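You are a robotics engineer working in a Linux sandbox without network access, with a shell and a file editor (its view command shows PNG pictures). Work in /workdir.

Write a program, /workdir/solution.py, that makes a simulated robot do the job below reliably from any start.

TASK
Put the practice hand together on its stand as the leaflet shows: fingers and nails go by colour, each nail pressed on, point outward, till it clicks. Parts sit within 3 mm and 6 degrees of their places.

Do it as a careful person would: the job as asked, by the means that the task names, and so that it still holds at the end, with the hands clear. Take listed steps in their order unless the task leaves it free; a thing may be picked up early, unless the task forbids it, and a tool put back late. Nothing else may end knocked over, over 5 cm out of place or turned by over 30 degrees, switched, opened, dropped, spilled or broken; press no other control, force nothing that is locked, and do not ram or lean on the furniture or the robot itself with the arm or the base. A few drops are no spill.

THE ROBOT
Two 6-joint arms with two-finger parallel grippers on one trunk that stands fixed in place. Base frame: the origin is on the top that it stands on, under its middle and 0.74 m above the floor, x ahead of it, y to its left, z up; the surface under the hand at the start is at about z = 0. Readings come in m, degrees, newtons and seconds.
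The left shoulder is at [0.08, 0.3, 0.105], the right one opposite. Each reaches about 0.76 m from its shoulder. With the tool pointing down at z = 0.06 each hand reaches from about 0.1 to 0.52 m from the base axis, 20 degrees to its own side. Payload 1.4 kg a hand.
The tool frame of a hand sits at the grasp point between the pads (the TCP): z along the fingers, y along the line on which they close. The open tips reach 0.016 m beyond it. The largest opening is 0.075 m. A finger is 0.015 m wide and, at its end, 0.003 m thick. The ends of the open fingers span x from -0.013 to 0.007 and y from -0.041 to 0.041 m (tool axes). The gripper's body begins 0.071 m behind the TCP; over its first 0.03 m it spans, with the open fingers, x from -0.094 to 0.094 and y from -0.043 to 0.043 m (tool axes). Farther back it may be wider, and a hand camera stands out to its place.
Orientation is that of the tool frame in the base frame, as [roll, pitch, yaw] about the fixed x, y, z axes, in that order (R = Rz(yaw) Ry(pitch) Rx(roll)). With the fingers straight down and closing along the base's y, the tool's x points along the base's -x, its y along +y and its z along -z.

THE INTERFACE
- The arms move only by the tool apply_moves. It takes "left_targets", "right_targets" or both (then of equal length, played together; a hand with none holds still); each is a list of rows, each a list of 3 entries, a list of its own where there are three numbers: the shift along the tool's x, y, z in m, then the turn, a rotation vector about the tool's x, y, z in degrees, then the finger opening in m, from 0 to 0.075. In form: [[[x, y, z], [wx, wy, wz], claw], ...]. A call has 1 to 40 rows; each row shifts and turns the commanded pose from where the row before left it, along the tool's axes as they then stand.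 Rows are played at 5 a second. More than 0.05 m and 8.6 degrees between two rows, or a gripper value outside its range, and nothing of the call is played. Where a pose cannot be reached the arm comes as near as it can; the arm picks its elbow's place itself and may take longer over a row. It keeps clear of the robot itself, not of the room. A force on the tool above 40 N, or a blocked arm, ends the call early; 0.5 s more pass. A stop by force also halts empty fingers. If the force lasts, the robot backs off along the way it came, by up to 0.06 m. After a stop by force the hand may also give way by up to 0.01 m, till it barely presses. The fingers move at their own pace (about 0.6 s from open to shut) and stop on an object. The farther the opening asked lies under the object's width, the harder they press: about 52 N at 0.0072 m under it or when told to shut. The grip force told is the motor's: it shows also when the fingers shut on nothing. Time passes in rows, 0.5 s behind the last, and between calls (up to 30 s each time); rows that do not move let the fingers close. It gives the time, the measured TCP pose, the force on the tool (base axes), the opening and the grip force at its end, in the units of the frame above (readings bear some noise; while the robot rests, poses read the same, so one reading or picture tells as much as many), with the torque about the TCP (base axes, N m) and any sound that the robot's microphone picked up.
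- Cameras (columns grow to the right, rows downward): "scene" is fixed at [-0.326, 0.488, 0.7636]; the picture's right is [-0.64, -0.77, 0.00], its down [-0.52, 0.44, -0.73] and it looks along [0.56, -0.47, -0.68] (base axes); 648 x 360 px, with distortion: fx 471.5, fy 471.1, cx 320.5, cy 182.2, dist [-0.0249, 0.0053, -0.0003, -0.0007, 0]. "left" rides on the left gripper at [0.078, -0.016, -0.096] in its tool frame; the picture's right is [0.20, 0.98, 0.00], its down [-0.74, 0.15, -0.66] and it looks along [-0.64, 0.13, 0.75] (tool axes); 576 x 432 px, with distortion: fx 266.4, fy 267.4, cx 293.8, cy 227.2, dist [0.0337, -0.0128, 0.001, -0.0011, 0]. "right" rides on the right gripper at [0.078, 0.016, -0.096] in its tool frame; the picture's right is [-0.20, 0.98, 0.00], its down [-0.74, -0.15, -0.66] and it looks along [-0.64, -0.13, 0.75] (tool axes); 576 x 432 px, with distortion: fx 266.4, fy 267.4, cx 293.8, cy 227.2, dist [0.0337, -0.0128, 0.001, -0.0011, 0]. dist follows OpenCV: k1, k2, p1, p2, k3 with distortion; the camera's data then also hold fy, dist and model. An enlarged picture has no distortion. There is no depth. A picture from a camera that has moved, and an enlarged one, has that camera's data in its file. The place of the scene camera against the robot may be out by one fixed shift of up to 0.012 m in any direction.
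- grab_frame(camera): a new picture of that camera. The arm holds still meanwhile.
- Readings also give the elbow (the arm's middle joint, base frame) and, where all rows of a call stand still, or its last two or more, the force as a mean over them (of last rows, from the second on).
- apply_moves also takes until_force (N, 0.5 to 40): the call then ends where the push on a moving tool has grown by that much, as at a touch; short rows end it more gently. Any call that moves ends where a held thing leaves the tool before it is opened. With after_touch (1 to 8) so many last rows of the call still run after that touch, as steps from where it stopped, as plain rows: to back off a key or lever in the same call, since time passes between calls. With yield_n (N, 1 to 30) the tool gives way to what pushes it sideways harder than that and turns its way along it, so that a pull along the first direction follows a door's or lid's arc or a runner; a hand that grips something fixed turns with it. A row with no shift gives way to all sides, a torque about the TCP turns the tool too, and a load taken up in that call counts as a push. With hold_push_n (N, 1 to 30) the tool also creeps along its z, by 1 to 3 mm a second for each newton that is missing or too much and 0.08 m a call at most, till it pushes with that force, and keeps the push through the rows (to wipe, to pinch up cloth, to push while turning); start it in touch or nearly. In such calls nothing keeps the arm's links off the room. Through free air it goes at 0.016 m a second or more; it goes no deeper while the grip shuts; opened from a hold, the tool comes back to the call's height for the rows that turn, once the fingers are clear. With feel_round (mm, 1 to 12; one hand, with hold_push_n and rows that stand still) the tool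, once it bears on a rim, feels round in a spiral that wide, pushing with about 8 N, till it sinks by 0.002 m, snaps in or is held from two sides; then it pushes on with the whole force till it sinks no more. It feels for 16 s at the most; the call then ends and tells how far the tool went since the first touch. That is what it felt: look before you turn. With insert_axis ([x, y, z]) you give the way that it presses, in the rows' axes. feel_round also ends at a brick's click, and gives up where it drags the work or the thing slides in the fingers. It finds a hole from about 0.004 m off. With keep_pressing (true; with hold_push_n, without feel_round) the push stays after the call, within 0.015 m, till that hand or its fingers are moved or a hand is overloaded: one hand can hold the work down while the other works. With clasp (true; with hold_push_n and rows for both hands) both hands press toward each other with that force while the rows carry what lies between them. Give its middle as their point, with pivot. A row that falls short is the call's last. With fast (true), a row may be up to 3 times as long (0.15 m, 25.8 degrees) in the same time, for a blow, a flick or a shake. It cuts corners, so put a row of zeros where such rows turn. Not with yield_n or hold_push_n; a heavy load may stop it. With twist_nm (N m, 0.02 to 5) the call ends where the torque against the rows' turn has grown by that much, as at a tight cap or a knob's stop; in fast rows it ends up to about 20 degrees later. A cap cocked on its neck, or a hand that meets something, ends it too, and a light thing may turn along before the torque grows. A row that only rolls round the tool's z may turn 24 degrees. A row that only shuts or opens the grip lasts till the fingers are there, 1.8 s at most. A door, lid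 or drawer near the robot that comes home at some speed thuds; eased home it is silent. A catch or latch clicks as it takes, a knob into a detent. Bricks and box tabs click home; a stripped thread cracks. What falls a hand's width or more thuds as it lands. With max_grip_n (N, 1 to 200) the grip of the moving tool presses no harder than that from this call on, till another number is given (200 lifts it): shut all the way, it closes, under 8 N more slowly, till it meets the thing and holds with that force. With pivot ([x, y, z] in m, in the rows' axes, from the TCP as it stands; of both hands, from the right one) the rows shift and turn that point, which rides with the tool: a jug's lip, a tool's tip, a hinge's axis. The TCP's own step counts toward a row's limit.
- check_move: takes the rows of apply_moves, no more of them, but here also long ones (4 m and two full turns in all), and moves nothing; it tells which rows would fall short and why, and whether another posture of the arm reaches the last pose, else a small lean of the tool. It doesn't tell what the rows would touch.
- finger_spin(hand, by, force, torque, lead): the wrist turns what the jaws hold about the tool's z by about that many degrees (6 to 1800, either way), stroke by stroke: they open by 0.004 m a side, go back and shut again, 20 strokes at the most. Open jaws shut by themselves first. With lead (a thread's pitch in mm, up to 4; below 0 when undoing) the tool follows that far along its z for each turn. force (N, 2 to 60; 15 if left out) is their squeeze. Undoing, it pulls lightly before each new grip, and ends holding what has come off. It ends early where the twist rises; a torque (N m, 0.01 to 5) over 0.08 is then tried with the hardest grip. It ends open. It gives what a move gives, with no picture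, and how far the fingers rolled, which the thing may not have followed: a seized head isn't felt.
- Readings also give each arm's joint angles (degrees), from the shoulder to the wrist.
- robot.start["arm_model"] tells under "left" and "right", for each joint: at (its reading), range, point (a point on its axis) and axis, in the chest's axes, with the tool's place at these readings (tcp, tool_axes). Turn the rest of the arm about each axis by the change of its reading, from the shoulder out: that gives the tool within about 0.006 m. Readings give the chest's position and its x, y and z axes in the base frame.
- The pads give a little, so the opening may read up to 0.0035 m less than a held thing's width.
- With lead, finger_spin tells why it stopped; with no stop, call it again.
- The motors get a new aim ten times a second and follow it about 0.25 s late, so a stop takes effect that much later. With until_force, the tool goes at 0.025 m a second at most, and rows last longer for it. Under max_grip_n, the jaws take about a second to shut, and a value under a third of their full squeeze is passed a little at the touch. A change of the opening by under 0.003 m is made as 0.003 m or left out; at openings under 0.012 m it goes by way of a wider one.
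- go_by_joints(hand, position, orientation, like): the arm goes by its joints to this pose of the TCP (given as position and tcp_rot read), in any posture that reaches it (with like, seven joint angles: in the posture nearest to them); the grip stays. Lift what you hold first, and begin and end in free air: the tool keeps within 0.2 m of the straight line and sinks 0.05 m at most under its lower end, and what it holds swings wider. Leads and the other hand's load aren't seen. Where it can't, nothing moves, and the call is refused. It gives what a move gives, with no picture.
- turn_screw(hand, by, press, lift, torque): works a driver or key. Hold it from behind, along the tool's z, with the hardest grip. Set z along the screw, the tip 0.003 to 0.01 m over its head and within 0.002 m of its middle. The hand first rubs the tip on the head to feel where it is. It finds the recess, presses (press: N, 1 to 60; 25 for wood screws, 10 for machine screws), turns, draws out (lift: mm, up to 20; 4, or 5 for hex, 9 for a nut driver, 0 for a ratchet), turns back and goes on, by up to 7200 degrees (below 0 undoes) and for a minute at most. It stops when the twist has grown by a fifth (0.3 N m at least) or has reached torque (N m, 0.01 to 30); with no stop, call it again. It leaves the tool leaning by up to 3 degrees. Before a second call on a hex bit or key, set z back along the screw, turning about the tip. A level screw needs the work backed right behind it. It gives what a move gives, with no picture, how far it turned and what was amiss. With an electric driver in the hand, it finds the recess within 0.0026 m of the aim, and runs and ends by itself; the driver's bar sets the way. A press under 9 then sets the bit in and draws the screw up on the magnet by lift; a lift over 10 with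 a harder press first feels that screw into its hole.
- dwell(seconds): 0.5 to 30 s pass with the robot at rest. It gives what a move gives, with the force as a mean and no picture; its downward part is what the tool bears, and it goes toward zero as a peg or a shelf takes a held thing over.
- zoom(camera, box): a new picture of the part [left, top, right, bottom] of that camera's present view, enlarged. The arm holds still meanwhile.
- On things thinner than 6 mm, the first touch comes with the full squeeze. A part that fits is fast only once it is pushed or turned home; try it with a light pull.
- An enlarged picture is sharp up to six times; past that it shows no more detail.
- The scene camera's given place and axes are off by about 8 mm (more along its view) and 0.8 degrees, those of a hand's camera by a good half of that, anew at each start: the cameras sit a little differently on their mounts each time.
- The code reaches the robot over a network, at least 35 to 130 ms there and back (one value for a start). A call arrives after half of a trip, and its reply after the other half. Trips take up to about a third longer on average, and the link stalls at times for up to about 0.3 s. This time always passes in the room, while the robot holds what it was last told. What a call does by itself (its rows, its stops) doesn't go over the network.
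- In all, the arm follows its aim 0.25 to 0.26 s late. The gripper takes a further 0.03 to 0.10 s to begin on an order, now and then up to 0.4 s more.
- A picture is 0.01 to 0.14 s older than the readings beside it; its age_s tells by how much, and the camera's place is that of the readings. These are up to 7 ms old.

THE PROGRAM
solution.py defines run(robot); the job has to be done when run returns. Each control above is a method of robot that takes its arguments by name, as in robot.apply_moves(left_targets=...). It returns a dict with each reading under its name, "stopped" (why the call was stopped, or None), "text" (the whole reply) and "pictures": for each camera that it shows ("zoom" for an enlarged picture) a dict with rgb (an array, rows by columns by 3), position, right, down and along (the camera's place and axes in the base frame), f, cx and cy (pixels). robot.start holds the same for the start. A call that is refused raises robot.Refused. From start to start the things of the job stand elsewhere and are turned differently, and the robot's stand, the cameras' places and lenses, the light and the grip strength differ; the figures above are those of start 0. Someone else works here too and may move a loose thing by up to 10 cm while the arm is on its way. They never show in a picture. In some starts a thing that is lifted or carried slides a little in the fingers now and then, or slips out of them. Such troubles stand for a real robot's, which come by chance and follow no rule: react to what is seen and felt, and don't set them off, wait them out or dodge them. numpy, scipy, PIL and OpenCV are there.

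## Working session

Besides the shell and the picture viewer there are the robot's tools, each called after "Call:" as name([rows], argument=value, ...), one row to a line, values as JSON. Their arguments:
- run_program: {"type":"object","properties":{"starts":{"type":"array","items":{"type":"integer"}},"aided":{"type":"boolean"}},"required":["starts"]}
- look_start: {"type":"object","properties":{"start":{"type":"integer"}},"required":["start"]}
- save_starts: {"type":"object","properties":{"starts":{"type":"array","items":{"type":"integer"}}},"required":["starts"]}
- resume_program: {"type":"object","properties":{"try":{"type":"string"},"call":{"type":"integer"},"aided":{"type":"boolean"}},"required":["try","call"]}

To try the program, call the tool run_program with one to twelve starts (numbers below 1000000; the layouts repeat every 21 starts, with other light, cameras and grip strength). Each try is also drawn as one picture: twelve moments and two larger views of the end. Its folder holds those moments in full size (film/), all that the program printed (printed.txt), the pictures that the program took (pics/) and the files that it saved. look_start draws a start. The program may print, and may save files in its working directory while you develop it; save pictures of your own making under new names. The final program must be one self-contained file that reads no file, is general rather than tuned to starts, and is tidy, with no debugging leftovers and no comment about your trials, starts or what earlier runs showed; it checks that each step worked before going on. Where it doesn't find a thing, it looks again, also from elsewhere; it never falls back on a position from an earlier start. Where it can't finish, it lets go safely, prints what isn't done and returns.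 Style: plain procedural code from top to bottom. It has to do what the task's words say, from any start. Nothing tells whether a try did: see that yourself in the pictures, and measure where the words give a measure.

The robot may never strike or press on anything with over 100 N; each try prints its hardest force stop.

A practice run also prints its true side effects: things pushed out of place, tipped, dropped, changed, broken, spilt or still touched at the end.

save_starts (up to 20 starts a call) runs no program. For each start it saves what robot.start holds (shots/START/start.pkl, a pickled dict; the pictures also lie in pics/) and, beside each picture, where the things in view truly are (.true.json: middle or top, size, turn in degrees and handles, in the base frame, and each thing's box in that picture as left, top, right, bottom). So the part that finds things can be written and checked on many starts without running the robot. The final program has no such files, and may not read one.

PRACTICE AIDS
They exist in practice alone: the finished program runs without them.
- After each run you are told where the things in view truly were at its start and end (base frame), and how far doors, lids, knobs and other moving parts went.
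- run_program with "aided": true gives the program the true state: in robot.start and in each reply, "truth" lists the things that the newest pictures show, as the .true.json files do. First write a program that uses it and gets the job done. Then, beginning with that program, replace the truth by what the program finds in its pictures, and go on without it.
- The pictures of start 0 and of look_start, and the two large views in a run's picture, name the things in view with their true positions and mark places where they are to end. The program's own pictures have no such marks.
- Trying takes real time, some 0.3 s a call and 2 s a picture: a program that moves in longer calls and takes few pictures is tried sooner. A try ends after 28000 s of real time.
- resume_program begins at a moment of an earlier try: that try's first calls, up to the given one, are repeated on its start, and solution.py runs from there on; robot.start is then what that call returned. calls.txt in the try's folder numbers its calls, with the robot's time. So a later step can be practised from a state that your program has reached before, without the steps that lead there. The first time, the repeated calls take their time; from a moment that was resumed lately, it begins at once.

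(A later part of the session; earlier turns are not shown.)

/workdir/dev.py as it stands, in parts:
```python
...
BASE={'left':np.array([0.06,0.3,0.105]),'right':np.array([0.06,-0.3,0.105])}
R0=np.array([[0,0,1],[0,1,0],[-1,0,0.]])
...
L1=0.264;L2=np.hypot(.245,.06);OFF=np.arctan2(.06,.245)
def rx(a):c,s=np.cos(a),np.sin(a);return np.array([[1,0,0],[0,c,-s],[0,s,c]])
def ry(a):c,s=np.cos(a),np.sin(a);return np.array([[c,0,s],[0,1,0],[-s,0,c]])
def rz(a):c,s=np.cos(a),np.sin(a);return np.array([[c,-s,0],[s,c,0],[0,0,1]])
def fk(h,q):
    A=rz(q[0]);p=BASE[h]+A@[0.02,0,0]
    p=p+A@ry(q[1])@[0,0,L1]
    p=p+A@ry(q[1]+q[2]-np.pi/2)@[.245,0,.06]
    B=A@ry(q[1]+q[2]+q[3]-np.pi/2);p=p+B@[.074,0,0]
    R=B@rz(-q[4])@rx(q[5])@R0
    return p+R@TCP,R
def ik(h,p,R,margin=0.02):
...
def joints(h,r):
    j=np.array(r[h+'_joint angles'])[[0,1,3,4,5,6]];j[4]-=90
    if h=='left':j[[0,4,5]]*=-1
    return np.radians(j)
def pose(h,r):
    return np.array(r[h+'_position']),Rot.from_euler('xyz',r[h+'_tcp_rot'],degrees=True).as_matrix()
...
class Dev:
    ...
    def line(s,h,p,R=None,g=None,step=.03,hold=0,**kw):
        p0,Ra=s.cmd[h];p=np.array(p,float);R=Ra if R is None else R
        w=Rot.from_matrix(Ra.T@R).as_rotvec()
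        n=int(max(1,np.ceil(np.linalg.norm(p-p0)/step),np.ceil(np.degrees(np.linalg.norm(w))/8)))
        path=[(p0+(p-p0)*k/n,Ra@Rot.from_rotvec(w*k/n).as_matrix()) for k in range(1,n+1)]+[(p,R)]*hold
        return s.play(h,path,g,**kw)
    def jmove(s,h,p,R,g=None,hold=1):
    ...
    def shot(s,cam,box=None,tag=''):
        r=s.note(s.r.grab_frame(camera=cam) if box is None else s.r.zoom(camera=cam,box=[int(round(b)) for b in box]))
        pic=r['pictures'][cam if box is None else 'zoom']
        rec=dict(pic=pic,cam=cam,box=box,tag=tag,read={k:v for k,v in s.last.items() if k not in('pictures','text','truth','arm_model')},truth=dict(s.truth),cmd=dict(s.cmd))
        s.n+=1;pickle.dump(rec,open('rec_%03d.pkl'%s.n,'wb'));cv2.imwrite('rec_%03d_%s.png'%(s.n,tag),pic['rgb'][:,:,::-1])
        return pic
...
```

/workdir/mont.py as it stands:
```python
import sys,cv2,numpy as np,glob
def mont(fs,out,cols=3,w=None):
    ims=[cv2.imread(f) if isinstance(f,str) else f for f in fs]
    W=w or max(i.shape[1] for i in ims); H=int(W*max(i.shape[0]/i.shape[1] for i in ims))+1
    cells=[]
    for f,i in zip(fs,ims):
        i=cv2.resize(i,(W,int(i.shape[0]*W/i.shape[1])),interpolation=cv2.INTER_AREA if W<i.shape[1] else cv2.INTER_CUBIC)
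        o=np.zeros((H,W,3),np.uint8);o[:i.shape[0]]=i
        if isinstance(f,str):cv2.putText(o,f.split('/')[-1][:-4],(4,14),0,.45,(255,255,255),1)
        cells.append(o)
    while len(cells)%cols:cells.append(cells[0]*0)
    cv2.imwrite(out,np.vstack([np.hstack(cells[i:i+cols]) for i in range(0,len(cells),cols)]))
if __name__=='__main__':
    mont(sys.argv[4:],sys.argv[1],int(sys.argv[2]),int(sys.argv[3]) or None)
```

```bash
cd /workdir; python3 - <<'E'
from dev import *
import glob,os
for s in sorted(int(x) for x in os.listdir('shots')):
    if s<21 and s!=0: continue
    d=pickle.load(open(f'/workdir/shots/{s}/start.pkl','rb'))
    p=d['pictures']['right'];P,R=pose('right',d);c=d['pictures']['scene']
    print(s,p['rgb'].shape[:2],p['f'],p['cx'],p['cy'],p['dist'][:2],p['model'],R.T@(p['position']-P),(R.T@p['along']).round(2),(R.T@p['right']).round(2),'| scene',c['rgb'].shape[:2],c['f'],c['position'].round(2),c['model'])
E
```

```text
0 (432, 576) 266.4 293.8 227.2 [ 0.0337 -0.0128] radial [ 0.0781  0.0157 -0.0962] [-0.64 -0.13  0.75] [-0.2   0.98 -0.  ] | scene (360, 648) 471.5 [-0.33  0.49  0.76] radial
21 (432, 576) 266.4 293.8 227.2 [ 0.0337 -0.0128] radial [ 0.079   0.0163 -0.0959] [-0.64 -0.13  0.75] [-0.2   0.98 -0.  ] | scene (360, 648) 471.5 [-0.44  0.81  1.5 ] radial
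22 (432, 576) 266.4 293.8 227.2 [ 0.0337 -0.0128] radial [ 0.0785  0.0154 -0.0956] [-0.64 -0.13  0.75] [-0.2   0.98  0.  ] | scene (360, 648) 466.6 [0.85 0.36 0.91] radial
23 (432, 576) 266.4 293.8 227.2 [ 0.0337 -0.0128] radial [ 0.078   0.016  -0.0962] [-0.64 -0.13  0.75] [-0.2   0.98 -0.  ] | scene (360, 648) 471.5 [1.12 0.4  0.79] radial
41 (432, 576) 266.4 293.8 227.2 [ 0.0337 -0.0128] radial [ 0.0789  0.0168 -0.0962] [-0.64 -0.13  0.75] [-0.2   0.98  0.  ] | scene (360, 648) 471.5 [-0.32  0.71  1.52] radial
42 (432, 576) 266.4 293.8 227.2 [ 0.0337 -0.0128] radial [ 0.0775  0.016  -0.0962] [-0.64 -0.13  0.76] [-0.2   0.98 -0.  ] | scene (360, 648) 471.5 [-0.17 -0.91  0.85] radial
64 (432, 576) 266.4 293.8 227.2 [ 0.0337 -0.0128] radial [ 0.0781  0.0167 -0.0962] [-0.64 -0.13  0.75] [-0.2   0.98  0.  ] | scene (360, 648) 427.3 [0.97 0.26 0.86] radial
86 (432, 576) 266.4 293.8 227.2 [ 0.0337 -0.0128] radial [ 0.0786  0.0165 -0.096 ] [-0.64 -0.13  0.75] [-0.2   0.98 -0.  ] | scene (360, 648) 471.5 [-0.55  0.55  0.81] radial
108 (432, 576) 266.4 293.8 227.2 [ 0.0337 -0.0128] radial [ 0.0784  0.0161 -0.0965] [-0.64 -0.13  0.75] [-0.2   0.98  0.  ] | scene (360, 648) 409.0 [-0.22  0.33  0.8 ] radial
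130 (432, 576) 266.4 293.8 227.2 [ 0.0337 -0.0128] radial [ 0.0784  0.0159 -0.0958] [-0.64 -0.13  0.75] [-0.2   0.98  0.  ] | scene (360, 648) 360.4 [-0.26  0.28  0.68] radial
152 (432, 576) 266.4 293.8 227.2 [ 0.0337 -0.0128] radial [ 0.078   0.0163 -0.0958] [-0.64 -0.13  0.76] [-0.2   0.98  0.  ] | scene (360, 648) 471.5 [-0.44 -0.68  1.11] radial
174 (432, 576) 266.4 293.8 227.2 [ 0.0337 -0.0128] radial [ 0.0786  0.0156 -0.0957] [-0.64 -0.13  0.75] [-0.2   0.98 -0.  ] | scene (360, 648) 438.7 [1.13 0.29 0.7 ] radial
196 (432, 576) 266.4 293.8 227.2 [ 0.0337 -0.0128] radial [ 0.0778  0.0161 -0.0962] [-0.64 -0.13  0.75] [-0.2   0.98  0.  ] | scene (360, 648) 453.8 [0.95 0.26 0.85] radial
218 (432, 576) 266.4 293.8 227.2 [ 0.0337 -0.0128] radial [ 0.0784  0.0171 -0.0959] [-0.64 -0.13  0.75] [-0.2   0.98 -0.  ] | scene (360, 648) 469.3 [-0.21 -0.37  0.78] radial
240 (432, 576) 266.4 293.8 227.2 [ 0.0337 -0.0128] radial [ 0.0777  0.0164 -0.0961] [-0.64 -0.13  0.75] [-0.2   0.98 -0.  ] | scene (360, 648) 398.9 [-0.37 -0.2   0.63] radial
262 (432, 576) 266.4 293.8 227.2 [ 0.0337 -0.0128] radial [ 0.0782  0.0157 -0.0959] [-0.64 -0.13  0.75] [-0.2   0.98 -0.  ] | scene (360, 648) 407.5 [-0.17 -0.47  0.78] radial
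284 (432, 576) 266.4 293.8 227.2 [ 0.0337 -0.0128] radial [ 0.0785  0.0167 -0.0958] [-0.64 -0.13  0.75] [-0.2   0.98 -0.  ] | scene (360, 648) 471.5 [-0.39 -0.55  1.03] radial
306 (432, 576) 266.4 293.8 227.2 [ 0.0337 -0.0128] radial [ 0.0778  0.0162 -0.0959] [-0.64 -0.13  0.75] [-0.2   0.98 -0.  ] | scene (360, 648) 471.5 [-0.18  0.42  0.73] radial
328 (432, 576) 266.4 293.8 227.2 [ 0.0337 -0.0128] radial [ 0.079   0.0166 -0.0962] [-0.64 -0.13  0.75] [-0.2   0.98 -0.  ] | scene (360, 648) 471.5 [-0.24 -0.16  0.98] radial
350 (432, 576) 266.4 293.8 227.2 [ 0.0337 -0.0128] radial [ 0.0787  0.0165 -0.0962] [-0.64 -0.13  0.75] [-0.2   0.98  0.  ] | scene (360, 648) 367.5 [-0.04  0.21  0.87] radial
372 (432, 576) 266.4 293.8 227.2 [ 0.0337 -0.0128] radial [ 0.0788  0.0162 -0.0961] [-0.64 -0.13  0.75] [-0.2   0.98 -0.  ] | scene (360, 648) 429.4 [1.24 0.27 0.64] radial
394 (432, 576) 266.4 293.8 227.2 [ 0.0337 -0.0128] radial [ 0.0788  0.0164 -0.0958] [-0.64 -0.13  0.75] [-0.2   0.98  0.  ] | scene (360, 648) 451.4 [1.13 0.32 0.74] radial
416 (432, 576) 266.4 293.8 227.2 [ 0.0337 -0.0128] radial [ 0.0783  0.0165 -0.096 ] [-0.64 -0.13  0.75] [-0.2   0.98  0.  ] | scene (360, 648) 471.5 [ 0.58 -1.36  0.86] radial
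438 (432, 576) 266.4 293.8 227.2 [ 0.0337 -0.0128] radial [ 0.0781  0.0155 -0.0958] [-0.64 -0.13  0.75] [-0.2   0.98  0.  ] | scene (360, 648) 415.9 [-0.04  0.52  0.75] radial
```

```bash
cd /workdir; cat > cal1.py <<'E'
from dev import *
import glob,sys
from scipy.optimize import least_squares
HUE={'red':357,'yellow':47,'green':145,'blue':217,'purple':280}
def dots(rgb):
    hsv=cv2.cvtColor(cv2.GaussianBlur(rgb,(0,0),.8).astype(np.float32)/255,cv2.COLOR_RGB2HSV)
    H,S,V=cv2.split(hsv);out={}
    skin=((np.abs(H-20)<14)&(S>.2)&(S<.62)&(V>.25))
    for c,h in HUE.items():
        dh=np.abs((H-h+180)%360-180)
        m=(dh<{'red':12,'yellow':12}.get(c,28))&(S>{'red':.6,'yellow':.58}.get(c,.38))&(V>.18)
        n,l,st,ce=cv2.connectedComponentsWithStats(m.astype(np.uint8))
        best=None
        for i in range(1,n):
            if st[i,4]<60:continue
            k=(l==i).astype(np.uint8);cn=cv2.convexHull(cv2.findNonZero(k));k=cv2.fillConvexPoly(k*0,cn,1)
            ring=(cv2.dilate(k,np.ones((13,13)))-cv2.dilate(k,np.ones((7,7))))>0
            x,y,w,hh=st[i,:4]
            if skin[ring].mean()<.85 or x<2 or y<2 or x+w>574 or y+hh>430:continue
            if best is None or st[i,4]>best[0]:
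                ys,xs=np.nonzero(k);best=(st[i,4],xs.mean(),ys.mean())
        if best:out[c]=np.array(best[1:])
    return out
def load(run,pat='palm'):
    R=[]
    for f in sorted(glob.glob(f'runs/{run}/rec_*.pkl')):
        r=pickle.load(open(f,'rb'))
        if pat in r['tag']:R.append(r)
    return R
if __name__=='__main__':
  for run in ('009_start20','009_start41'):
    R=load(run);A=[];B=[];data=[]
    for r in R:
        p=r['pic'];P,Rt=pose('left',r['read']);Rc=np.array([p['right'],p['down'],p['along']]).T
        A.append(Rt.T@(p['position']-P));B.append(Rot.from_matrix(Rt.T@Rc).as_rotvec())
        data.append(dict(d=dots(p['rgb']),C=p['position'],Rc=Rc,K=(p['f'],p['cx'],p['cy']),tag=r['tag'],read=r['read']))
    print(np.mean(A,0),np.std(A,0),np.mean(B,0),np.degrees(np.std(B,0)));print(Rot.from_rotvec(np.mean(B,0)).as_matrix())
    print([len(x['d']) for x in data])
    pickle.dump(data,open(f'v/{run}.pkl','wb'))
E
python3 cal1.py
```

```text
[ 0.0782 -0.0163 -0.0959] [0.0002 0.0002 0.0002] [-0.5997 -0.488   1.3052] [0.0737 0.0621 0.0372]
[[ 0.2017 -0.7388 -0.6431]
 [ 0.9795  0.1517  0.1329]
 [-0.0006 -0.6567  0.7542]]
[4, 5, 5, 2, 5, 5, 3, 3, 5, 5, 5, 5, 5, 5, 5, 5, 3, 5, 5, 5, 5, 3, 2, 5, 4, 5, 4, 5, 5, 3, 5, 1, 1, 5, 5, 5, 3, 5, 5, 5, 5, 3, 4, 5, 5, 4, 5, 3, 4, 3, 5, 5, 5, 5, 5, 4]
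[ 0.0784 -0.0163 -0.0957] [0.0003 0.0003 0.0002] [-0.5989 -0.4876  1.3029] [0.0487 0.0866 0.0456]
[[ 0.2037 -0.7387 -0.6425]
 [ 0.979   0.154   0.1334]
 [ 0.0004 -0.6562  0.7546]]
[1, 5, 5, 5, 5, 5, 1, 3, 4, 5, 5, 5, 5, 5, 5, 4, 5, 5, 4, 5, 5, 5, 1, 5, 4, 4, 4, 4, 5, 3, 5, 1, 2, 5, 5, 5, 2, 5, 3, 3, 2, 2, 3, 5, 5, 4, 5, 5, 4, 5, 5, 5, 4, 4, 5, 4]
```

```bash
cd /workdir; cat > cal2.py <<'E'
from dev import *
from scipy.optimize import least_squares
import sys
CP=np.array([.0783,-.0163,-.0958]);CR=Rot.from_rotvec([-.5993,-.4878,1.304]).as_matrix()
def frames(h,q):
    A=rz(q[0]);p1=BASE[h];p2=p1+A@[0.02,0,0]
    p3=p2+A@ry(q[1])@[0,0,L1]
    p4=p3+A@ry(q[1]+q[2]-np.pi/2)@[.245,0,.06]
    B=A@ry(q[1]+q[2]+q[3]-np.pi/2);p5=p4+B@[.074,0,0]
    R=B@rz(-q[4])@rx(q[5])@R0
    return [p1,p2,p3,p4,p5,p5],[np.array([0,0,1.]),A[:,1],A[:,1],A[:,1],-B[:,2],R[:,2]],R
def tau(h,q):
    P,Ax,R=frames(h,q)
    ms=[(1,1.47,(P[1]+P[2])/2),(2,.98,(P[2]+P[3])/2),(3,.47,P[3]+.8*(P[4]-P[3])),(4,.40,P[4]+R@[0,0,.01]),(5,.5,P[4]+R@[0.005,0,.08])]
    return np.array([sum(Ax[j]@np.cross(c-P[j],[0,0,-9.81*m]) for k,m,c in ms if k>=j) for j in range(6)])
names=['red','yellow','green','blue','purple']
def fit(run,mode):
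    data=pickle.load(open(f'v/{run}.pkl','rb'))
    prev=None
    for x in data:
        R=x['Rc']@CR.T;u,_,vt=np.linalg.svd(R);R=u@vt;x['q']=ik('left',x['C']-R@CP,R,-1);x['tau']=tau('left',x['q'])
        x['dir']=np.sign(x['q']-prev) if prev is not None else np.zeros(6);prev=x['q']
    # init points
    X=[]
    for c in names:
        A=np.zeros((3,3));b=np.zeros(3)
        for x in data:
            if c in x['d']:
                f,cx,cy=x['K'];v=x['Rc']@np.r_[(x['d'][c]-[cx,cy])/f,1];v/=np.linalg.norm(v);M=np.eye(3)-np.outer(v,v);A+=M;b+=M@x['C']
        X.append(np.linalg.solve(A,b))
    X=np.array(X)
    def res(v,full=False):
        off=v[:6];cm=v[6:12];P=v[12:27].reshape(5,3);k=v[27:33];bl=v[33:39];bd=v[39:45];out=[];per=[]
        for x in data:
            q=x['q']+off
            if 'k' in mode:q=q+k*x['tau']
            if 'b' in mode:q=q+bl*np.tanh(x['tau']/.03)
            if 'd' in mode and x['tag']=='palm':q=q+bd*x['dir']
            p,R=fk('left',q);C=p+R@(CP+cm[:3]);Rc=R@CR@Rot.from_rotvec(cm[3:]).as_matrix();e=[]
            for i,c in enumerate(names):
                if c in x['d']:
                    f,cx,cy=x['K'];w=Rc.T@(P[i]-C);e.append((w[:2]/w[2]-(x['d'][c]-[cx,cy])/f)*200)
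            per.append(np.array(e));out+=e
        if full:return per
        return np.r_[np.ravel(out),off/.05*.2,cm[:3]/.01*.2,cm[3:]/.01*.2,k/.05*.2,bl/.02*.2,bd/.02*.2]
    v=np.r_[np.zeros(12),X.ravel(),np.zeros(18)]
    e0=np.vstack(res(v,True))
    s=least_squares(res,v,loss='soft_l1',f_scale=.5,max_nfev=25);v=s.x;per=res(v,True);e=np.vstack(per)
    print(run,mode,'rms0',np.sqrt((e0**2).mean()).round(2),'rms',np.sqrt((e**2).mean()).round(2),'within',np.sqrt(np.mean(np.vstack([p-p.mean(0) for p in per])**2)).round(2))
    print('  off',np.degrees(v[:6]).round(2),'cam',(v[6:9]*1e3).round(1),np.degrees(v[9:12]).round(2));print('  k',np.degrees(v[27:33]).round(2),'bl',np.degrees(v[33:39]).round(2),'bd',np.degrees(v[39:45]).round(2),'z',v[12:27].reshape(5,3)[:,2])
    return data,per,v
if __name__=='__main__':
  for run in ('009_start20','009_start41'):
    for mode in ('','k','kb','kbd'):data,per,v=fit(run,mode)
    print([ (x['tag'][4:],p.mean(0).round(1).tolist()) for x,p in zip(data,per)])
    print(np.array([x['tau'] for x in data]).mean(0),np.array([x['tau'] for x in data]).std(0))
E
python3 cal2.py
```

```text
009_start20  rms0 4.7 rms 0.73 within 0.15
  off [ 0.    0.79  1.08 -1.6  -0.04 -0.62] cam [-6.8  3.2  1.5] [-0.27  0.29  0.19]
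  k [0. 0. 0. 0. 0. 0.] bl [0. 0. 0. 0. 0. 0.] bd [0. 0. 0. 0. 0. 0.] z [0.017  0.017  0.0186 0.018  0.0163]
009_start20 k rms0 4.7 rms 0.59 within 0.14
  off [ 0.   -1.53  1.61 -1.92 -0.14 -0.66] cam [-8.1  3.8  8.2] [0.07 0.18 0.09]
  k [ 0.    0.16  0.06  1.21  2.83 19.22] bl [0. 0. 0. 0. 0. 0.] bd [0. 0. 0. 0. 0. 0.] z [0.0138 0.0135 0.0152 0.0148 0.0135]
009_start20 kb rms0 4.7 rms 0.55 within 0.14
  off [-0.   -1.8   1.86 -1.81 -0.16 -0.7 ] cam [-8.4  4.1  5. ] [0.13 0.12 0.04]
  k [-0.    0.19 -0.02  1.01 -0.12  0.19] bl [-0.   -0.28  0.29 -0.02  0.22  0.6 ] bd [0. 0. 0. 0. 0. 0.] z [0.0178 0.0174 0.0193 0.019  0.0177]
009_start20 kbd rms0 4.7 rms 0.41 within 0.1
  off [ 0.   -1.47  1.21 -1.77 -0.13 -0.82] cam [-7.6  4.1  4.9] [-0.12  0.12  0.03]
  k [-0.    0.15  0.08  0.79  0.43  0.09] bl [ 0.   -0.23  0.19 -0.02  0.1   0.39] bd [-0.14 -0.04 -0.02 -0.01 -0.04 -0.07] z [0.0188 0.0184 0.0202 0.0199 0.0186]
[('', [0.6, 0.6]), ('', [0.2, 0.1]), ('', [0.2, -0.2]), ('', [-0.2, 0.0]), ('', [-0.5, -0.3]), ('', [0.0, 0.2]), ('', [0.3, -0.2]), ('', [-0.6, -0.5]), ('', [-0.4, 0.4]), ('', [0.1, 0.2]), ('', [0.3, 0.7]), ('rep', [0.1, 1.4]), ('rep', [0.3, -0.2]), ('rep', [0.0, -0.3]), ('', [0.3, -0.1]), ('', [-0.4, 0.1]), ('', [0.7, -0.7]), ('', [0.1, -0.1]), ('', [0.0, 0.1]), ('', [0.1, 0.0]), ('', [0.0, 0.3]), ('', [-0.4, -0.3]), ('', [0.7, 0.3]), ('', [0.1, -0.2]), ('', [-0.4, 0.2]), ('rep', [0.7, 0.5]), ('rep', [-0.3, -0.3]), ('rep', [-0.7, 0.2]), ('', [-0.4, 0.0]), ('', [-0.8, 0.1]), ('', [-0.5, -0.2]), ('', [-0.8, 0.1]), ('', [-0.4, -0.2]), ('', [0.4, 0.5]), ('', [-0.0, 0.2]), ('', [-0.2, -0.7]), ('', [0.1, -0.6]), ('', [0.2, -0.2]), ('', [0.1, -0.4]), ('rep', [0.1, 0.5]), ('rep', [-0.0, 0.3]), ('rep', [-0.0, -1.3]), ('', [-0.3, 0.2]), ('', [-0.1, -0.1]), ('', [0.2, -0.1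]), ('', [-0.6, 0.1]), ('', [-0.1, 0.2]), ('', [0.5, -0.1]), ('', [-0.2, -0.0]), ('', [0.2, 0.1]), ('', [0.3, -0.0]), ('', [0.2, 0.1]), ('', [0.2, -0.3]), ('rep', [-0.3, -0.5]), ('rep', [-0.4, -0.1]), ('rep', [1.6, -0.4])]
[0.     5.0116 4.5802 0.0347 0.0006 0.0002] [0.     1.739  0.2281 0.2352 0.0905 0.0041]
009_start41  rms0 4.04 rms 0.7 within 0.12
  off [ 0.    0.46  1.06 -1.54 -0.13 -1.22] cam [ 8.2  1.8 -9.5] [0.1  0.31 0.17]
  k [0. 0. 0. 0. 0. 0.] bl [0. 0. 0. 0. 0. 0.] bd [0. 0. 0. 0. 0. 0.] z [0.0176 0.0174 0.0189 0.0185 0.0168]
009_start41 k rms0 4.04 rms 0.54 within 0.12
  off [-0.   -2.6   1.7  -1.75 -0.27 -1.2 ] cam [ 6.5  2.4 -3.9] [0.49 0.19 0.08]
  k [-0.    0.2   0.05  1.15  2.49 11.4 ] bl [0. 0. 0. 0. 0. 0.] bd [0. 0. 0. 0. 0. 0.] z [0.0173 0.0167 0.0186 0.0185 0.0174]
009_start41 kb rms0 4.04 rms 0.52 within 0.13
  off [ 0.   -2.42  1.65 -1.69 -0.27 -1.25] cam [ 6.2  2.6 -5.7] [0.54 0.17 0.05]
  k [-0.    0.22  0.02  0.94  0.55  0.15] bl [ 0.   -0.37  0.26  0.    0.15  0.5 ] bd [0. 0. 0. 0. 0. 0.] z [0.0194 0.0187 0.0206 0.0204 0.0193]
009_start41 kbd rms0 4.04 rms 0.35 within 0.09
  off [-0.   -2.26  1.1  -1.58 -0.25 -1.36] cam [ 7.4  2.6 -7.1] [0.19 0.14 0.01]
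  k [-0.    0.17  0.09  0.63  0.38  0.04] bl [-0.   -0.35  0.17 -0.02  0.04  0.3 ] bd [-0.16 -0.04 -0.02 -0.02 -0.04 -0.07] z [0.0227 0.022  0.0239 0.024  0.0229]
[('', [0.7, 0.4]), ('', [-0.0, -0.1]), ('', [-0.0, -0.0]), ('', [-0.3, 0.1]), ('', [-0.5, -0.3]), ('', [0.0, 0.2]), ('', [0.8, -0.2]), ('', [-0.5, -0.5]), ('', [-0.4, 0.3]), ('', [-0.1, 0.2]), ('', [0.5, 0.6]), ('rep', [0.0, 1.0]), ('rep', [0.3, -0.8]), ('rep', [0.1, 0.1]), ('', [0.1, -0.1]), ('', [-0.5, 0.0]), ('', [0.7, -0.4]), ('', [0.1, 0.0]), ('', [-0.5, 0.1]), ('', [0.5, 0.3]), ('', [-0.1, 0.3]), ('', [-0.3, -0.0]), ('', [0.6, -0.2]), ('', [0.2, 0.0]), ('', [-0.1, 0.5]), ('rep', [0.8, 0.8]), ('rep', [-0.1, -0.3]), ('rep', [-0.6, -0.0]), ('', [-0.2, 0.1]), ('', [-0.5, 0.2]), ('', [-0.2, -0.2]), ('', [-0.6, -0.2]), ('', [-0.1, -0.1]), ('', [0.2, 0.1]), ('', [-0.2, -0.2]), ('', [-0.2, -0.3]), ('', [0.1, -0.3]), ('', [0.1, 0.0]), ('', [0.3, -0.1]), ('rep', [0.0, 0.7]), ('rep', [-0.0, 0.3]), ('rep', [0.1, -0.8]), ('', [-0.6, -0.1]), ('', [0.2, 0.0]), ('', [0.2, -0.0]), ('', [-0.3, 0.1]), ('', [-0.1, 0.2]), ('', [0.1, 0.0]), ('', [-0.1, 0.0]), ('', [0.2, 0.0]), ('', [0.0, -0.3]), ('', [0.1, -0.1]), ('', [0.2, -0.2]), ('rep', [-0.0, -0.4]), ('rep', [-0.3, -0.3]), ('rep', [1.4, -0.3])]
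[ 0.      4.9981  4.5817  0.0361 -0.0003  0.0003] [0.     1.7322 0.2278 0.2351 0.0907 0.0041]
```

```bash
cd /workdir; cat > solution.py <<'E'
import sys; sys.path.insert(0,'/workdir')
from dev import *
def run(robot):
    d=Dev(robot)
    d.shot('scene',None,'scene0')
    def jq(h,q,g=None,hold=2):
        q=np.radians(np.array(q,float))
        if h=='left':q[[0,4,5]]*=-1
        return d.jmove(h,*fk(h,q),g,hold=hold)
    az={}
    for h in ('left','right'):
        az[h]=np.degrees(joints(h,robot.start)[0])*(-1 if h=='left' else 1)
        jq(h,[az[h],-25,105,80,0,0])
    for i in range(3):
        for j in range(3):
            d.shot('scene',[i*200,j*111,i*200+248,j*111+138],'tile')
    L=np.array(d.truth['leaflet']['centre'])
    for h in ('left','right'):
        jq(h,[50,-25,105,80,0,0])
        for g in (.075,.04,.016,0):
            d.line(h,d.cmd[h][0],None,g,hold=4)
            d.shot(h,[150,120,440,337],'tips')
        for q in ([30,-25,105,80,0,0],[55,-25,100,75,0,-40],[80,-25,105,85,10,30],[65,-5,90,85,-15,70],[50,5,80,80,15,-70],[45,15,80,80,0,10],[60,10,95,75,-10,-20],[35,-15,110,80,10,-60],[75,-20,115,75,-10,60],[50,20,65,75,0,30]):
            qq=np.radians(np.array(q,float))
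            if h=='left':qq[[0,4,5]]*=-1
            p,R=fk(h,qq)
            if np.linalg.norm((p-L)[:2])<.3: continue
            jq(h,q,0.0)
            d.shot(h,None,'survey')
        jq(h,[50,-25,105,80,0,0]); jq(h,[az[h],-25,105,80,0,0])
E
```

```text
(no output)
```

Call:
run_program(starts=[0,2,4,9,13,20,108,416], aided=true)

```text
start 0: the program ran to its end; ended at 86 s after 74 calls; force stops 0; side effects: none; picture: runs/011_start0/film.png
truly, at the start (base frame, m): hand stand middle [0.361, 0.152, 0.015], turned -92.0 degrees; practice palm middle [0.232, 0.361, 0.011], turned -76.0 degrees; red ball thumb middle [0.146, 0.213, 0.008], turned 160.0 degrees; yellow ball finger middle [0.155, -0.029, 0.008], turned -75.0 degrees; green ball finger middle [0.227, -0.212, 0.008], turned -52.0 degrees; blue ball finger middle [0.256, 0.008, 0.008], turned 85.0 degrees; purple ball finger middle [0.096, -0.099, 0.008], turned 86.0 degrees; red almond nail middle [0.276, -0.124, 0.006], turned -138.0 degrees; yellow almond nail middle [0.446, -0.213, 0.006], turned 86.0 degrees; green almond nail middle [0.448, -0.027, 0.006], turned -69.0 degrees; blue almond nail middle [0.491, -0.132, 0.006], turned -138.0 degrees; purple almond nail middle [0.398, -0.103, 0.006], turned 114.0 degrees; tip holder middle [0.347, -0.105, 0.01], turned 90.0 degrees; leaflet middle [0.628, 0.22, 0.133], turned -86.0 degrees; tall glass middle [0.69, -0.399, 0.075], turned -90.0 degrees; art brush middle [0.705, -0.385, 0.125], turned 5.0 degrees
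truly, at the end (base frame, m): hand stand middle [0.361, 0.152, 0.015], turned -92.0 degrees; practice palm middle [0.232, 0.361, 0.011], turned -76.0 degrees; yellow ball finger middle [0.155, -0.029, 0.008], turned -75.0 degrees; green ball finger middle [0.227, -0.212, 0.008], turned -52.0 degrees; blue ball finger middle [0.256, 0.008, 0.008], turned 85.0 degrees; purple ball finger middle [0.096, -0.099, 0.008], turned 86.0 degrees; red almond nail middle [0.276, -0.124, 0.006], turned -138.0 degrees; yellow almond nail middle [0.446, -0.213, 0.006], turned 86.0 degrees; green almond nail middle [0.448, -0.027, 0.006], turned -69.0 degrees; blue almond nail middle [0.491, -0.132, 0.006], turned -138.0 degrees; purple almond nail middle [0.398, -0.103, 0.006], turned 114.0 degrees; tip holder middle [0.347, -0.105, 0.01], turned 90.0 degrees; leaflet middle [0.628, 0.22, 0.133], turned -86.0 degrees

start 2: the program ran to its end; ended at 77 s after 68 calls; force stops 0; side effects: none; picture: runs/011_start2/film.png
truly, at the start (base frame, m): hand stand middle [0.494, -0.021, 0.015], turned -3.0 degrees; practice palm middle [0.744, -0.133, 0.011], turned 49.0 degrees; red ball thumb middle [0.187, 0.056, 0.008], turned -98.0 degrees; yellow ball finger middle [0.297, 0.069, 0.008], turned 108.0 degrees; green ball finger middle [0.135, 0.162, 0.008], turned 3.0 degrees; blue ball finger middle [0.415, 0.202, 0.008], turned 62.0 degrees; purple ball finger middle [0.211, 0.197, 0.008], turned 159.0 degrees; red almond nail middle [0.29, 0.0, 0.006], turned -93.0 degrees; yellow almond nail middle [0.124, 0.13, 0.009], turned -98.0 degrees; green almond nail middle [0.346, -0.074, 0.02], turned -4.0 degrees; blue almond nail middle [0.287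, -0.08, 0.011], turned -167.0 degrees; purple almond nail middle [0.236, -0.015, 0.006], turned -154.0 degrees; leaflet middle [0.446, -0.352, 0.133], turned -178.0 degrees; tip holder middle [0.254, -0.072, 0.01], turned -4.0 degrees
truly, at the end (base frame, m): hand stand middle [0.494, -0.021, 0.015], turned -3.0 degrees; practice palm middle [0.744, -0.133, 0.011], turned 49.0 degrees; red ball thumb middle [0.187, 0.056, 0.008], turned -98.0 degrees; yellow ball finger middle [0.297, 0.069, 0.008], turned 108.0 degrees; green ball finger middle [0.135, 0.162, 0.008], turned 3.0 degrees; blue ball finger middle [0.415, 0.202, 0.008], turned 62.0 degrees; purple ball finger middle [0.211, 0.197, 0.008], turned 159.0 degrees; red almond nail middle [0.29, 0.0, 0.006], turned -93.0 degrees; yellow almond nail middle [0.124, 0.13, 0.009], turned -98.0 degrees; green almond nail middle [0.346, -0.074, 0.02], turned -4.0 degrees; blue almond nail middle [0.287, -0.08, 0.011], turned -167.0 degrees; purple almond nail middle [0.236, -0.015, 0.006], turned -154.0 degrees; leaflet middle [0.446, -0.352, 0.133], turned -178.0 degrees; tip holder middle [0.254, -0.072, 0.01], turned -4.0 degrees; tall glass middle [-0.049, -0.39, 0.075], turned 180.0 degrees

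start 4: the program ran to its end; ended at 81 s after 70 calls; force stops 0; side effects: none; picture: runs/011_start4/film.png
truly, at the start (base frame, m): hand stand middle [0.511, 0.015, 0.015], turned 4.0 degrees; practice palm middle [0.752, 0.102, 0.011], turned -128.0 degrees; red ball thumb middle [0.159, -0.105, 0.008], turned 89.0 degrees; yellow ball finger middle [0.281, 0.048, 0.008], turned -6.0 degrees; green ball finger middle [0.081, 0.156, 0.008], turned 78.0 degrees; blue ball finger middle [0.346, 0.066, 0.008], turned 9.0 degrees; purple ball finger middle [0.198, 0.046, 0.008], turned -91.0 degrees; red almond nail middle [0.275, -0.052, 0.012], turned -36.0 degrees; yellow almond nail middle [0.09, 0.078, 0.006], turned 5.0 degrees; green almond nail middle [0.326, -0.104, 0.006], turned 92.0 degrees; blue almond nail middle [0.229, -0.143, 0.006], turned 173.0 degrees; purple almond nail middle [0.136, 0.026, 0.006], turned 14.0 degrees; leaflet middle [0.552, -0.259, 0.133], turned -176.0 degrees; tip holder middle [0.245, -0.047, 0.01], turned 0.0 degrees; tall glass middle [-0.049, -0.39, 0.075], turned 180.0 degrees; art brush middle [-0.062, -0.407, 0.126], turned -130.0 degrees
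truly, at the end (base frame, m): hand stand middle [0.511, 0.015, 0.015], turned 4.0 degrees; practice palm middle [0.752, 0.102, 0.011], turned -128.0 degrees; red ball thumb middle [0.159, -0.105, 0.008], turned 89.0 degrees; yellow ball finger middle [0.281, 0.048, 0.008], turned -6.0 degrees; green ball finger middle [0.081, 0.156, 0.008], turned 78.0 degrees; blue ball finger middle [0.346, 0.066, 0.008], turned 9.0 degrees; purple ball finger middle [0.198, 0.046, 0.008], turned -91.0 degrees; red almond nail middle [0.275, -0.052, 0.012], turned -36.0 degrees; yellow almond nail middle [0.09, 0.078, 0.006], turned 5.0 degrees; green almond nail middle [0.326, -0.104, 0.006], turned 92.0 degrees; blue almond nail middle [0.229, -0.143, 0.006], turned 173.0 degrees; purple almond nail middle [0.136, 0.026, 0.006], turned 14.0 degrees; art brush middle [-0.035, -0.405, 0.125], turned -85.0 degrees; art brush middle [-0.045, -0.412, 0.126], turned -82.0 degrees; art brush middle [-0.062, -0.407, 0.126], turned -130.0 degrees; art brush middle [-0.068, -0.397, 0.126], turned -162.0 degrees

start 9: the program ran to its end; ended at 90 s after 74 calls; force stops 0; side effects: none; picture: runs/011_start9/film.png
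truly, at the start (base frame, m): hand stand middle [0.376, 0.197, 0.015], turned 40.0 degrees; practice palm middle [0.533, 0.365, 0.011], turned -67.0 degrees; red ball thumb middle [0.08, -0.123, 0.008], turned -158.0 degrees; yellow ball finger middle [0.164, 0.122, 0.008], turned 44.0 degrees; green ball finger middle [-0.026, 0.116, 0.008], turned -40.0 degrees; blue ball finger middle [0.189, 0.165, 0.008], turned 42.0 degrees; purple ball finger middle [0.138, 0.042, 0.008], turned 50.0 degrees; green almond nail middle [0.217, 0.058, 0.006], turned -174.0 degrees; blue almond nail middle [0.313, -0.044, 0.006], turned 12.0 degrees; purple almond nail middle [0.346, -0.078, 0.006], turned 20.0 degrees; art brush middle [0.262, -0.452, 0.125], turned -40.0 degrees; art brush middle [0.259, -0.465, 0.126], turned -37.0 degrees; tall glass middle [0.242, -0.452, 0.075], turned -135.0 degrees; art brush middle [0.232, -0.47, 0.126], turned -117.0 degrees; tip holder middle [0.206, -0.001, 0.01], turned 45.0 degrees; leaflet middle [0.623, -0.003, 0.133], turned -133.0 degrees
truly, at the end (base frame, m): hand stand middle [0.376, 0.197, 0.015], turned 40.0 degrees; practice palm middle [0.533, 0.365, 0.011], turned -67.0 degrees; red ball thumb middle [0.08, -0.123, 0.008], turned -158.0 degrees; yellow ball finger middle [0.164, 0.122, 0.008], turned 44.0 degrees; green ball finger middle [-0.026, 0.116, 0.008], turned -40.0 degrees; blue ball finger middle [0.189, 0.165, 0.008], turned 42.0 degrees; purple ball finger middle [0.138, 0.042, 0.008], turned 50.0 degrees; red almond nail middle [0.342, 0.009, 0.006], turned 21.0 degrees; green almond nail middle [0.217, 0.058, 0.006], turned -174.0 degrees; blue almond nail middle [0.313, -0.044, 0.006], turned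 12.0 degrees; purple almond nail middle [0.346, -0.078, 0.006], turned 20.0 degrees; art brush middle [0.262, -0.452, 0.125], turned -40.0 degrees; art brush middle [0.259, -0.465, 0.126], turned -37.0 degrees; art brush middle [0.232, -0.47, 0.126], turned -117.0 degrees; art brush middle [0.244, -0.473, 0.126], turned -85.0 degrees; tall glass middle [0.242, -0.452, 0.075], turned -135.0 degrees

start 13: the program ran to its end; ended at 67 s after 58 calls; force stops 0; side effects: none; picture: runs/011_start13/film.png
truly, at the start (base frame, m): hand stand middle [0.364, -0.204, 0.015], turned 133.0 degrees; practice palm middle [0.218, 0.024, 0.011], turned 67.0 degrees; red ball thumb middle [0.679, -0.539, 0.008], turned 129.0 degrees; yellow ball finger middle [0.395, -0.441, 0.008], turned 111.0 degrees; green ball finger middle [0.569, -0.578, 0.008], turned -88.0 degrees; blue ball finger middle [0.271, -0.399, 0.008], turned 113.0 degrees; purple ball finger middle [0.464, -0.508, 0.008], turned -136.0 degrees; red almond nail middle [0.469, -0.395, 0.006], turned -51.0 degrees; yellow almond nail middle [0.616, -0.529, 0.006], turned -162.0 degrees; green almond nail middle [0.541, -0.232, 0.006], turned -8.0 degrees; blue almond nail middle [0.494, -0.454, 0.006], turned 35.0 degrees; purple almond nail middle [0.547, -0.431, 0.006], turned 168.0 degrees; leaflet middle [0.484, 0.039, 0.133], turned -46.0 degrees; cotton bud pot middle [0.065, 0.631, 0.048], turned -45.0 degrees
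truly, at the end (base frame, m): hand stand middle [0.364, -0.204, 0.015], turned 133.0 degrees; practice palm middle [0.218, 0.024, 0.011], turned 67.0 degrees; red ball thumb middle [0.679, -0.539, 0.008], turned 129.0 degrees; yellow ball finger middle [0.395, -0.441, 0.008], turned 111.0 degrees; green ball finger middle [0.569, -0.578, 0.008], turned -88.0 degrees; blue ball finger middle [0.271, -0.399, 0.008], turned 113.0 degrees; purple ball finger middle [0.464, -0.508, 0.008], turned -136.0 degrees; red almond nail middle [0.469, -0.395, 0.006], turned -51.0 degrees; yellow almond nail middle [0.616, -0.529, 0.006], turned -162.0 degrees; green almond nail middle [0.541, -0.232, 0.006], turned -8.0 degrees; blue almond nail middle [0.494, -0.454, 0.006], turned 35.0 degrees; purple almond nail middle [0.547, -0.431, 0.006], turned 168.0 degrees; leaflet middle [0.484, 0.039, 0.133], turned -46.0 degrees; cotton bud pot middle [0.065, 0.631, 0.048], turned -45.0 degrees

start 20: the program ran to its end; ended at 85 s after 72 calls; force stops 0; side effects: none; picture: runs/011_start20/film.png
truly, at the start (base frame, m): hand stand middle [0.323, -0.007, 0.015], turned 90.0 degrees; practice palm middle [0.327, 0.226, 0.011], turned 9.0 degrees; red ball thumb middle [0.429, -0.23, 0.008], turned 6.0 degrees; yellow ball finger middle [0.132, -0.167, 0.008], turned 166.0 degrees; green ball finger middle [0.207, -0.424, 0.008], turned -59.0 degrees; blue ball finger middle [0.126, -0.044, 0.008], turned 177.0 degrees; purple ball finger middle [0.224, -0.272, 0.008], turned 109.0 degrees; red almond nail middle [0.281, -0.179, 0.006], turned 110.0 degrees; yellow almond nail middle [0.209, -0.341, 0.006], turned 135.0 degrees; green almond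 nail middle [0.348, -0.144, 0.006], turned -30.0 degrees; blue almond nail middle [0.24, -0.191, 0.006], turned -75.0 degrees; purple almond nail middle [0.287, -0.246, 0.006], turned 22.0 degrees; tip holder middle [0.35, -0.272, 0.01], turned 90.0 degrees; leaflet middle [0.6, -0.039, 0.133], turned -91.0 degrees; tall glass middle [0.69, -0.549, 0.075], turned -90.0 degrees; art brush middle [0.697, -0.568, 0.126], turned -72.0 degrees
truly, at the end (base frame, m): hand stand middle [0.323, -0.007, 0.015], turned 90.0 degrees; practice palm middle [0.327, 0.226, 0.011], turned 9.0 degrees; red ball thumb middle [0.429, -0.23, 0.008], turned 6.0 degrees; yellow ball finger middle [0.132, -0.167, 0.008], turned 166.0 degrees; green ball finger middle [0.207, -0.424, 0.008], turned -59.0 degrees; blue ball finger middle [0.126, -0.044, 0.008], turned 177.0 degrees; purple ball finger middle [0.224, -0.272, 0.008], turned 109.0 degrees; red almond nail middle [0.281, -0.179, 0.006], turned 110.0 degrees; yellow almond nail middle [0.209, -0.341, 0.006], turned 135.0 degrees; green almond nail middle [0.348, -0.144, 0.006], turned -30.0 degrees; blue almond nail middle [0.24, -0.191, 0.006], turned -75.0 degrees; purple almond nail middle [0.287, -0.246, 0.006], turned 22.0 degrees; tip holder middle [0.35, -0.272, 0.01], turned 90.0 degrees

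start 108: the program ran to its end; ended at 80 s after 70 calls; force stops 0; side effects: none; picture: runs/011_start108/film.png
truly, at the start (base frame, m): hand stand middle [0.34, -0.091, 0.015], turned 91.0 degrees; practice palm middle [0.126, 0.129, 0.011], turned -6.0 degrees; red ball thumb middle [0.333, -0.534, 0.008], turned 134.0 degrees; yellow ball finger middle [0.261, -0.27, 0.008], turned 26.0 degrees; green ball finger middle [0.157, -0.534, 0.008], turned -19.0 degrees; blue ball finger middle [0.169, -0.258, 0.008], turned 102.0 degrees; purple ball finger middle [0.244, -0.429, 0.008], turned 14.0 degrees; red almond nail middle [0.472, -0.32, 0.006], turned 30.0 degrees; yellow almond nail middle [0.461, -0.372, 0.006], turned -22.0 degrees; green almond nail middle [0.487, -0.264, 0.006], turned 7.0 degrees; blue almond nail middle [0.248, -0.348, 0.006], turned -155.0 degrees; purple almond nail middle [0.295, -0.445, 0.006], turned 51.0 degrees; tip holder middle [0.347, -0.355, 0.01], turned 90.0 degrees; leaflet middle [0.609, 0.003, 0.133], turned -89.0 degrees
truly, at the end (base frame, m): hand stand middle [0.34, -0.091, 0.015], turned 91.0 degrees; practice palm middle [0.126, 0.129, 0.011], turned -6.0 degrees; red ball thumb middle [0.333, -0.534, 0.008], turned 134.0 degrees; yellow ball finger middle [0.261, -0.27, 0.008], turned 26.0 degrees; green ball finger middle [0.157, -0.534, 0.008], turned -19.0 degrees; blue ball finger middle [0.169, -0.258, 0.008], turned 102.0 degrees; purple ball finger middle [0.244, -0.429, 0.008], turned 14.0 degrees; red almond nail middle [0.472, -0.32, 0.006], turned 30.0 degrees; yellow almond nail middle [0.461, -0.372, 0.006], turned -22.0 degrees; green almond nail middle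 [0.487, -0.264, 0.006], turned 7.0 degrees; blue almond nail middle [0.248, -0.348, 0.006], turned -155.0 degrees; purple almond nail middle [0.295, -0.445, 0.006], turned 51.0 degrees; tip holder middle [0.347, -0.355, 0.01], turned 90.0 degrees

start 416: the program ran to its end; ended at 78 s after 64 calls; force stops 0; side effects: none; picture: runs/011_start416/film.png
truly, at the start (base frame, m): hand stand middle [0.398, -0.196, 0.015], turned 134.0 degrees; practice palm middle [0.243, -0.004, 0.011], turned -39.0 degrees; red ball thumb middle [0.53, -0.506, 0.008], turned 168.0 degrees; yellow ball finger middle [0.313, -0.398, 0.008], turned 168.0 degrees; green ball finger middle [0.484, -0.632, 0.008], turned 143.0 degrees; blue ball finger middle [0.357, -0.492, 0.008], turned 47.0 degrees; purple ball finger middle [0.438, -0.459, 0.008], turned 156.0 degrees; red almond nail middle [0.532, -0.329, 0.02], turned 135.0 degrees; yellow almond nail middle [0.718, -0.337, 0.006], turned 110.0 degrees; green almond nail middle [0.484, -0.392, 0.006], turned 169.0 degrees; blue almond nail middle [0.599, -0.219, 0.006], turned -139.0 degrees; purple almond nail middle [0.564, -0.445, 0.006], turned -130.0 degrees; leaflet middle [0.556, 0.057, 0.133], turned -44.0 degrees; cotton bud pot middle [0.065, 0.631, 0.048], turned -45.0 degrees
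truly, at the end (base frame, m): hand stand middle [0.398, -0.196, 0.015], turned 134.0 degrees; practice palm middle [0.243, -0.004, 0.011], turned -39.0 degrees; red ball thumb middle [0.53, -0.506, 0.008], turned 168.0 degrees; yellow ball finger middle [0.313, -0.398, 0.008], turned 168.0 degrees; green ball finger middle [0.484, -0.632, 0.008], turned 143.0 degrees; blue ball finger middle [0.357, -0.492, 0.008], turned 47.0 degrees; purple ball finger middle [0.438, -0.459, 0.008], turned 156.0 degrees; red almond nail middle [0.532, -0.329, 0.02], turned 135.0 degrees; yellow almond nail middle [0.718, -0.337, 0.006], turned 110.0 degrees; green almond nail middle [0.484, -0.392, 0.006], turned 169.0 degrees; blue almond nail middle [0.599, -0.219, 0.006], turned -139.0 degrees; purple almond nail middle [0.564, -0.445, 0.006], turned -130.0 degrees; cotton bud pot middle [0.065, 0.631, 0.048], turned -45.0 degrees; leaflet middle [0.556, 0.057, 0.133], turned -44.0 degrees
```

```bash
cd /workdir; ls -la --time-style=full-iso runs/011_start*/rec_001*.png | cut -c40-; python3 mont.py v/a.png 4 390 runs/011_start0/rec_01[1-4]*.png runs/011_start4/rec_01[1-4]*.png runs/011_start2/rec_01[5-9]*.png runs/011_start2/rec_02[0-2]*.png
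```

```text
-01 17:45:02.511784957 +0000 runs/011_start0/rec_001_scene0.png
-01 17:45:02.043784937 +0000 runs/011_start108/rec_001_scene0.png
-01 17:45:01.759784925 +0000 runs/011_start13/rec_001_scene0.png
-01 17:44:51.655784499 +0000 runs/011_start2/rec_001_scene0.png
-01 17:44:51.015784472 +0000 runs/011_start20/rec_001_scene0.png
-01 17:45:01.971784934 +0000 runs/011_start4/rec_001_scene0.png
-01 17:44:51.539784494 +0000 runs/011_start416/rec_001_scene0.png
-01 17:44:50.707784459 +0000 runs/011_start9/rec_001_scene0.png
```

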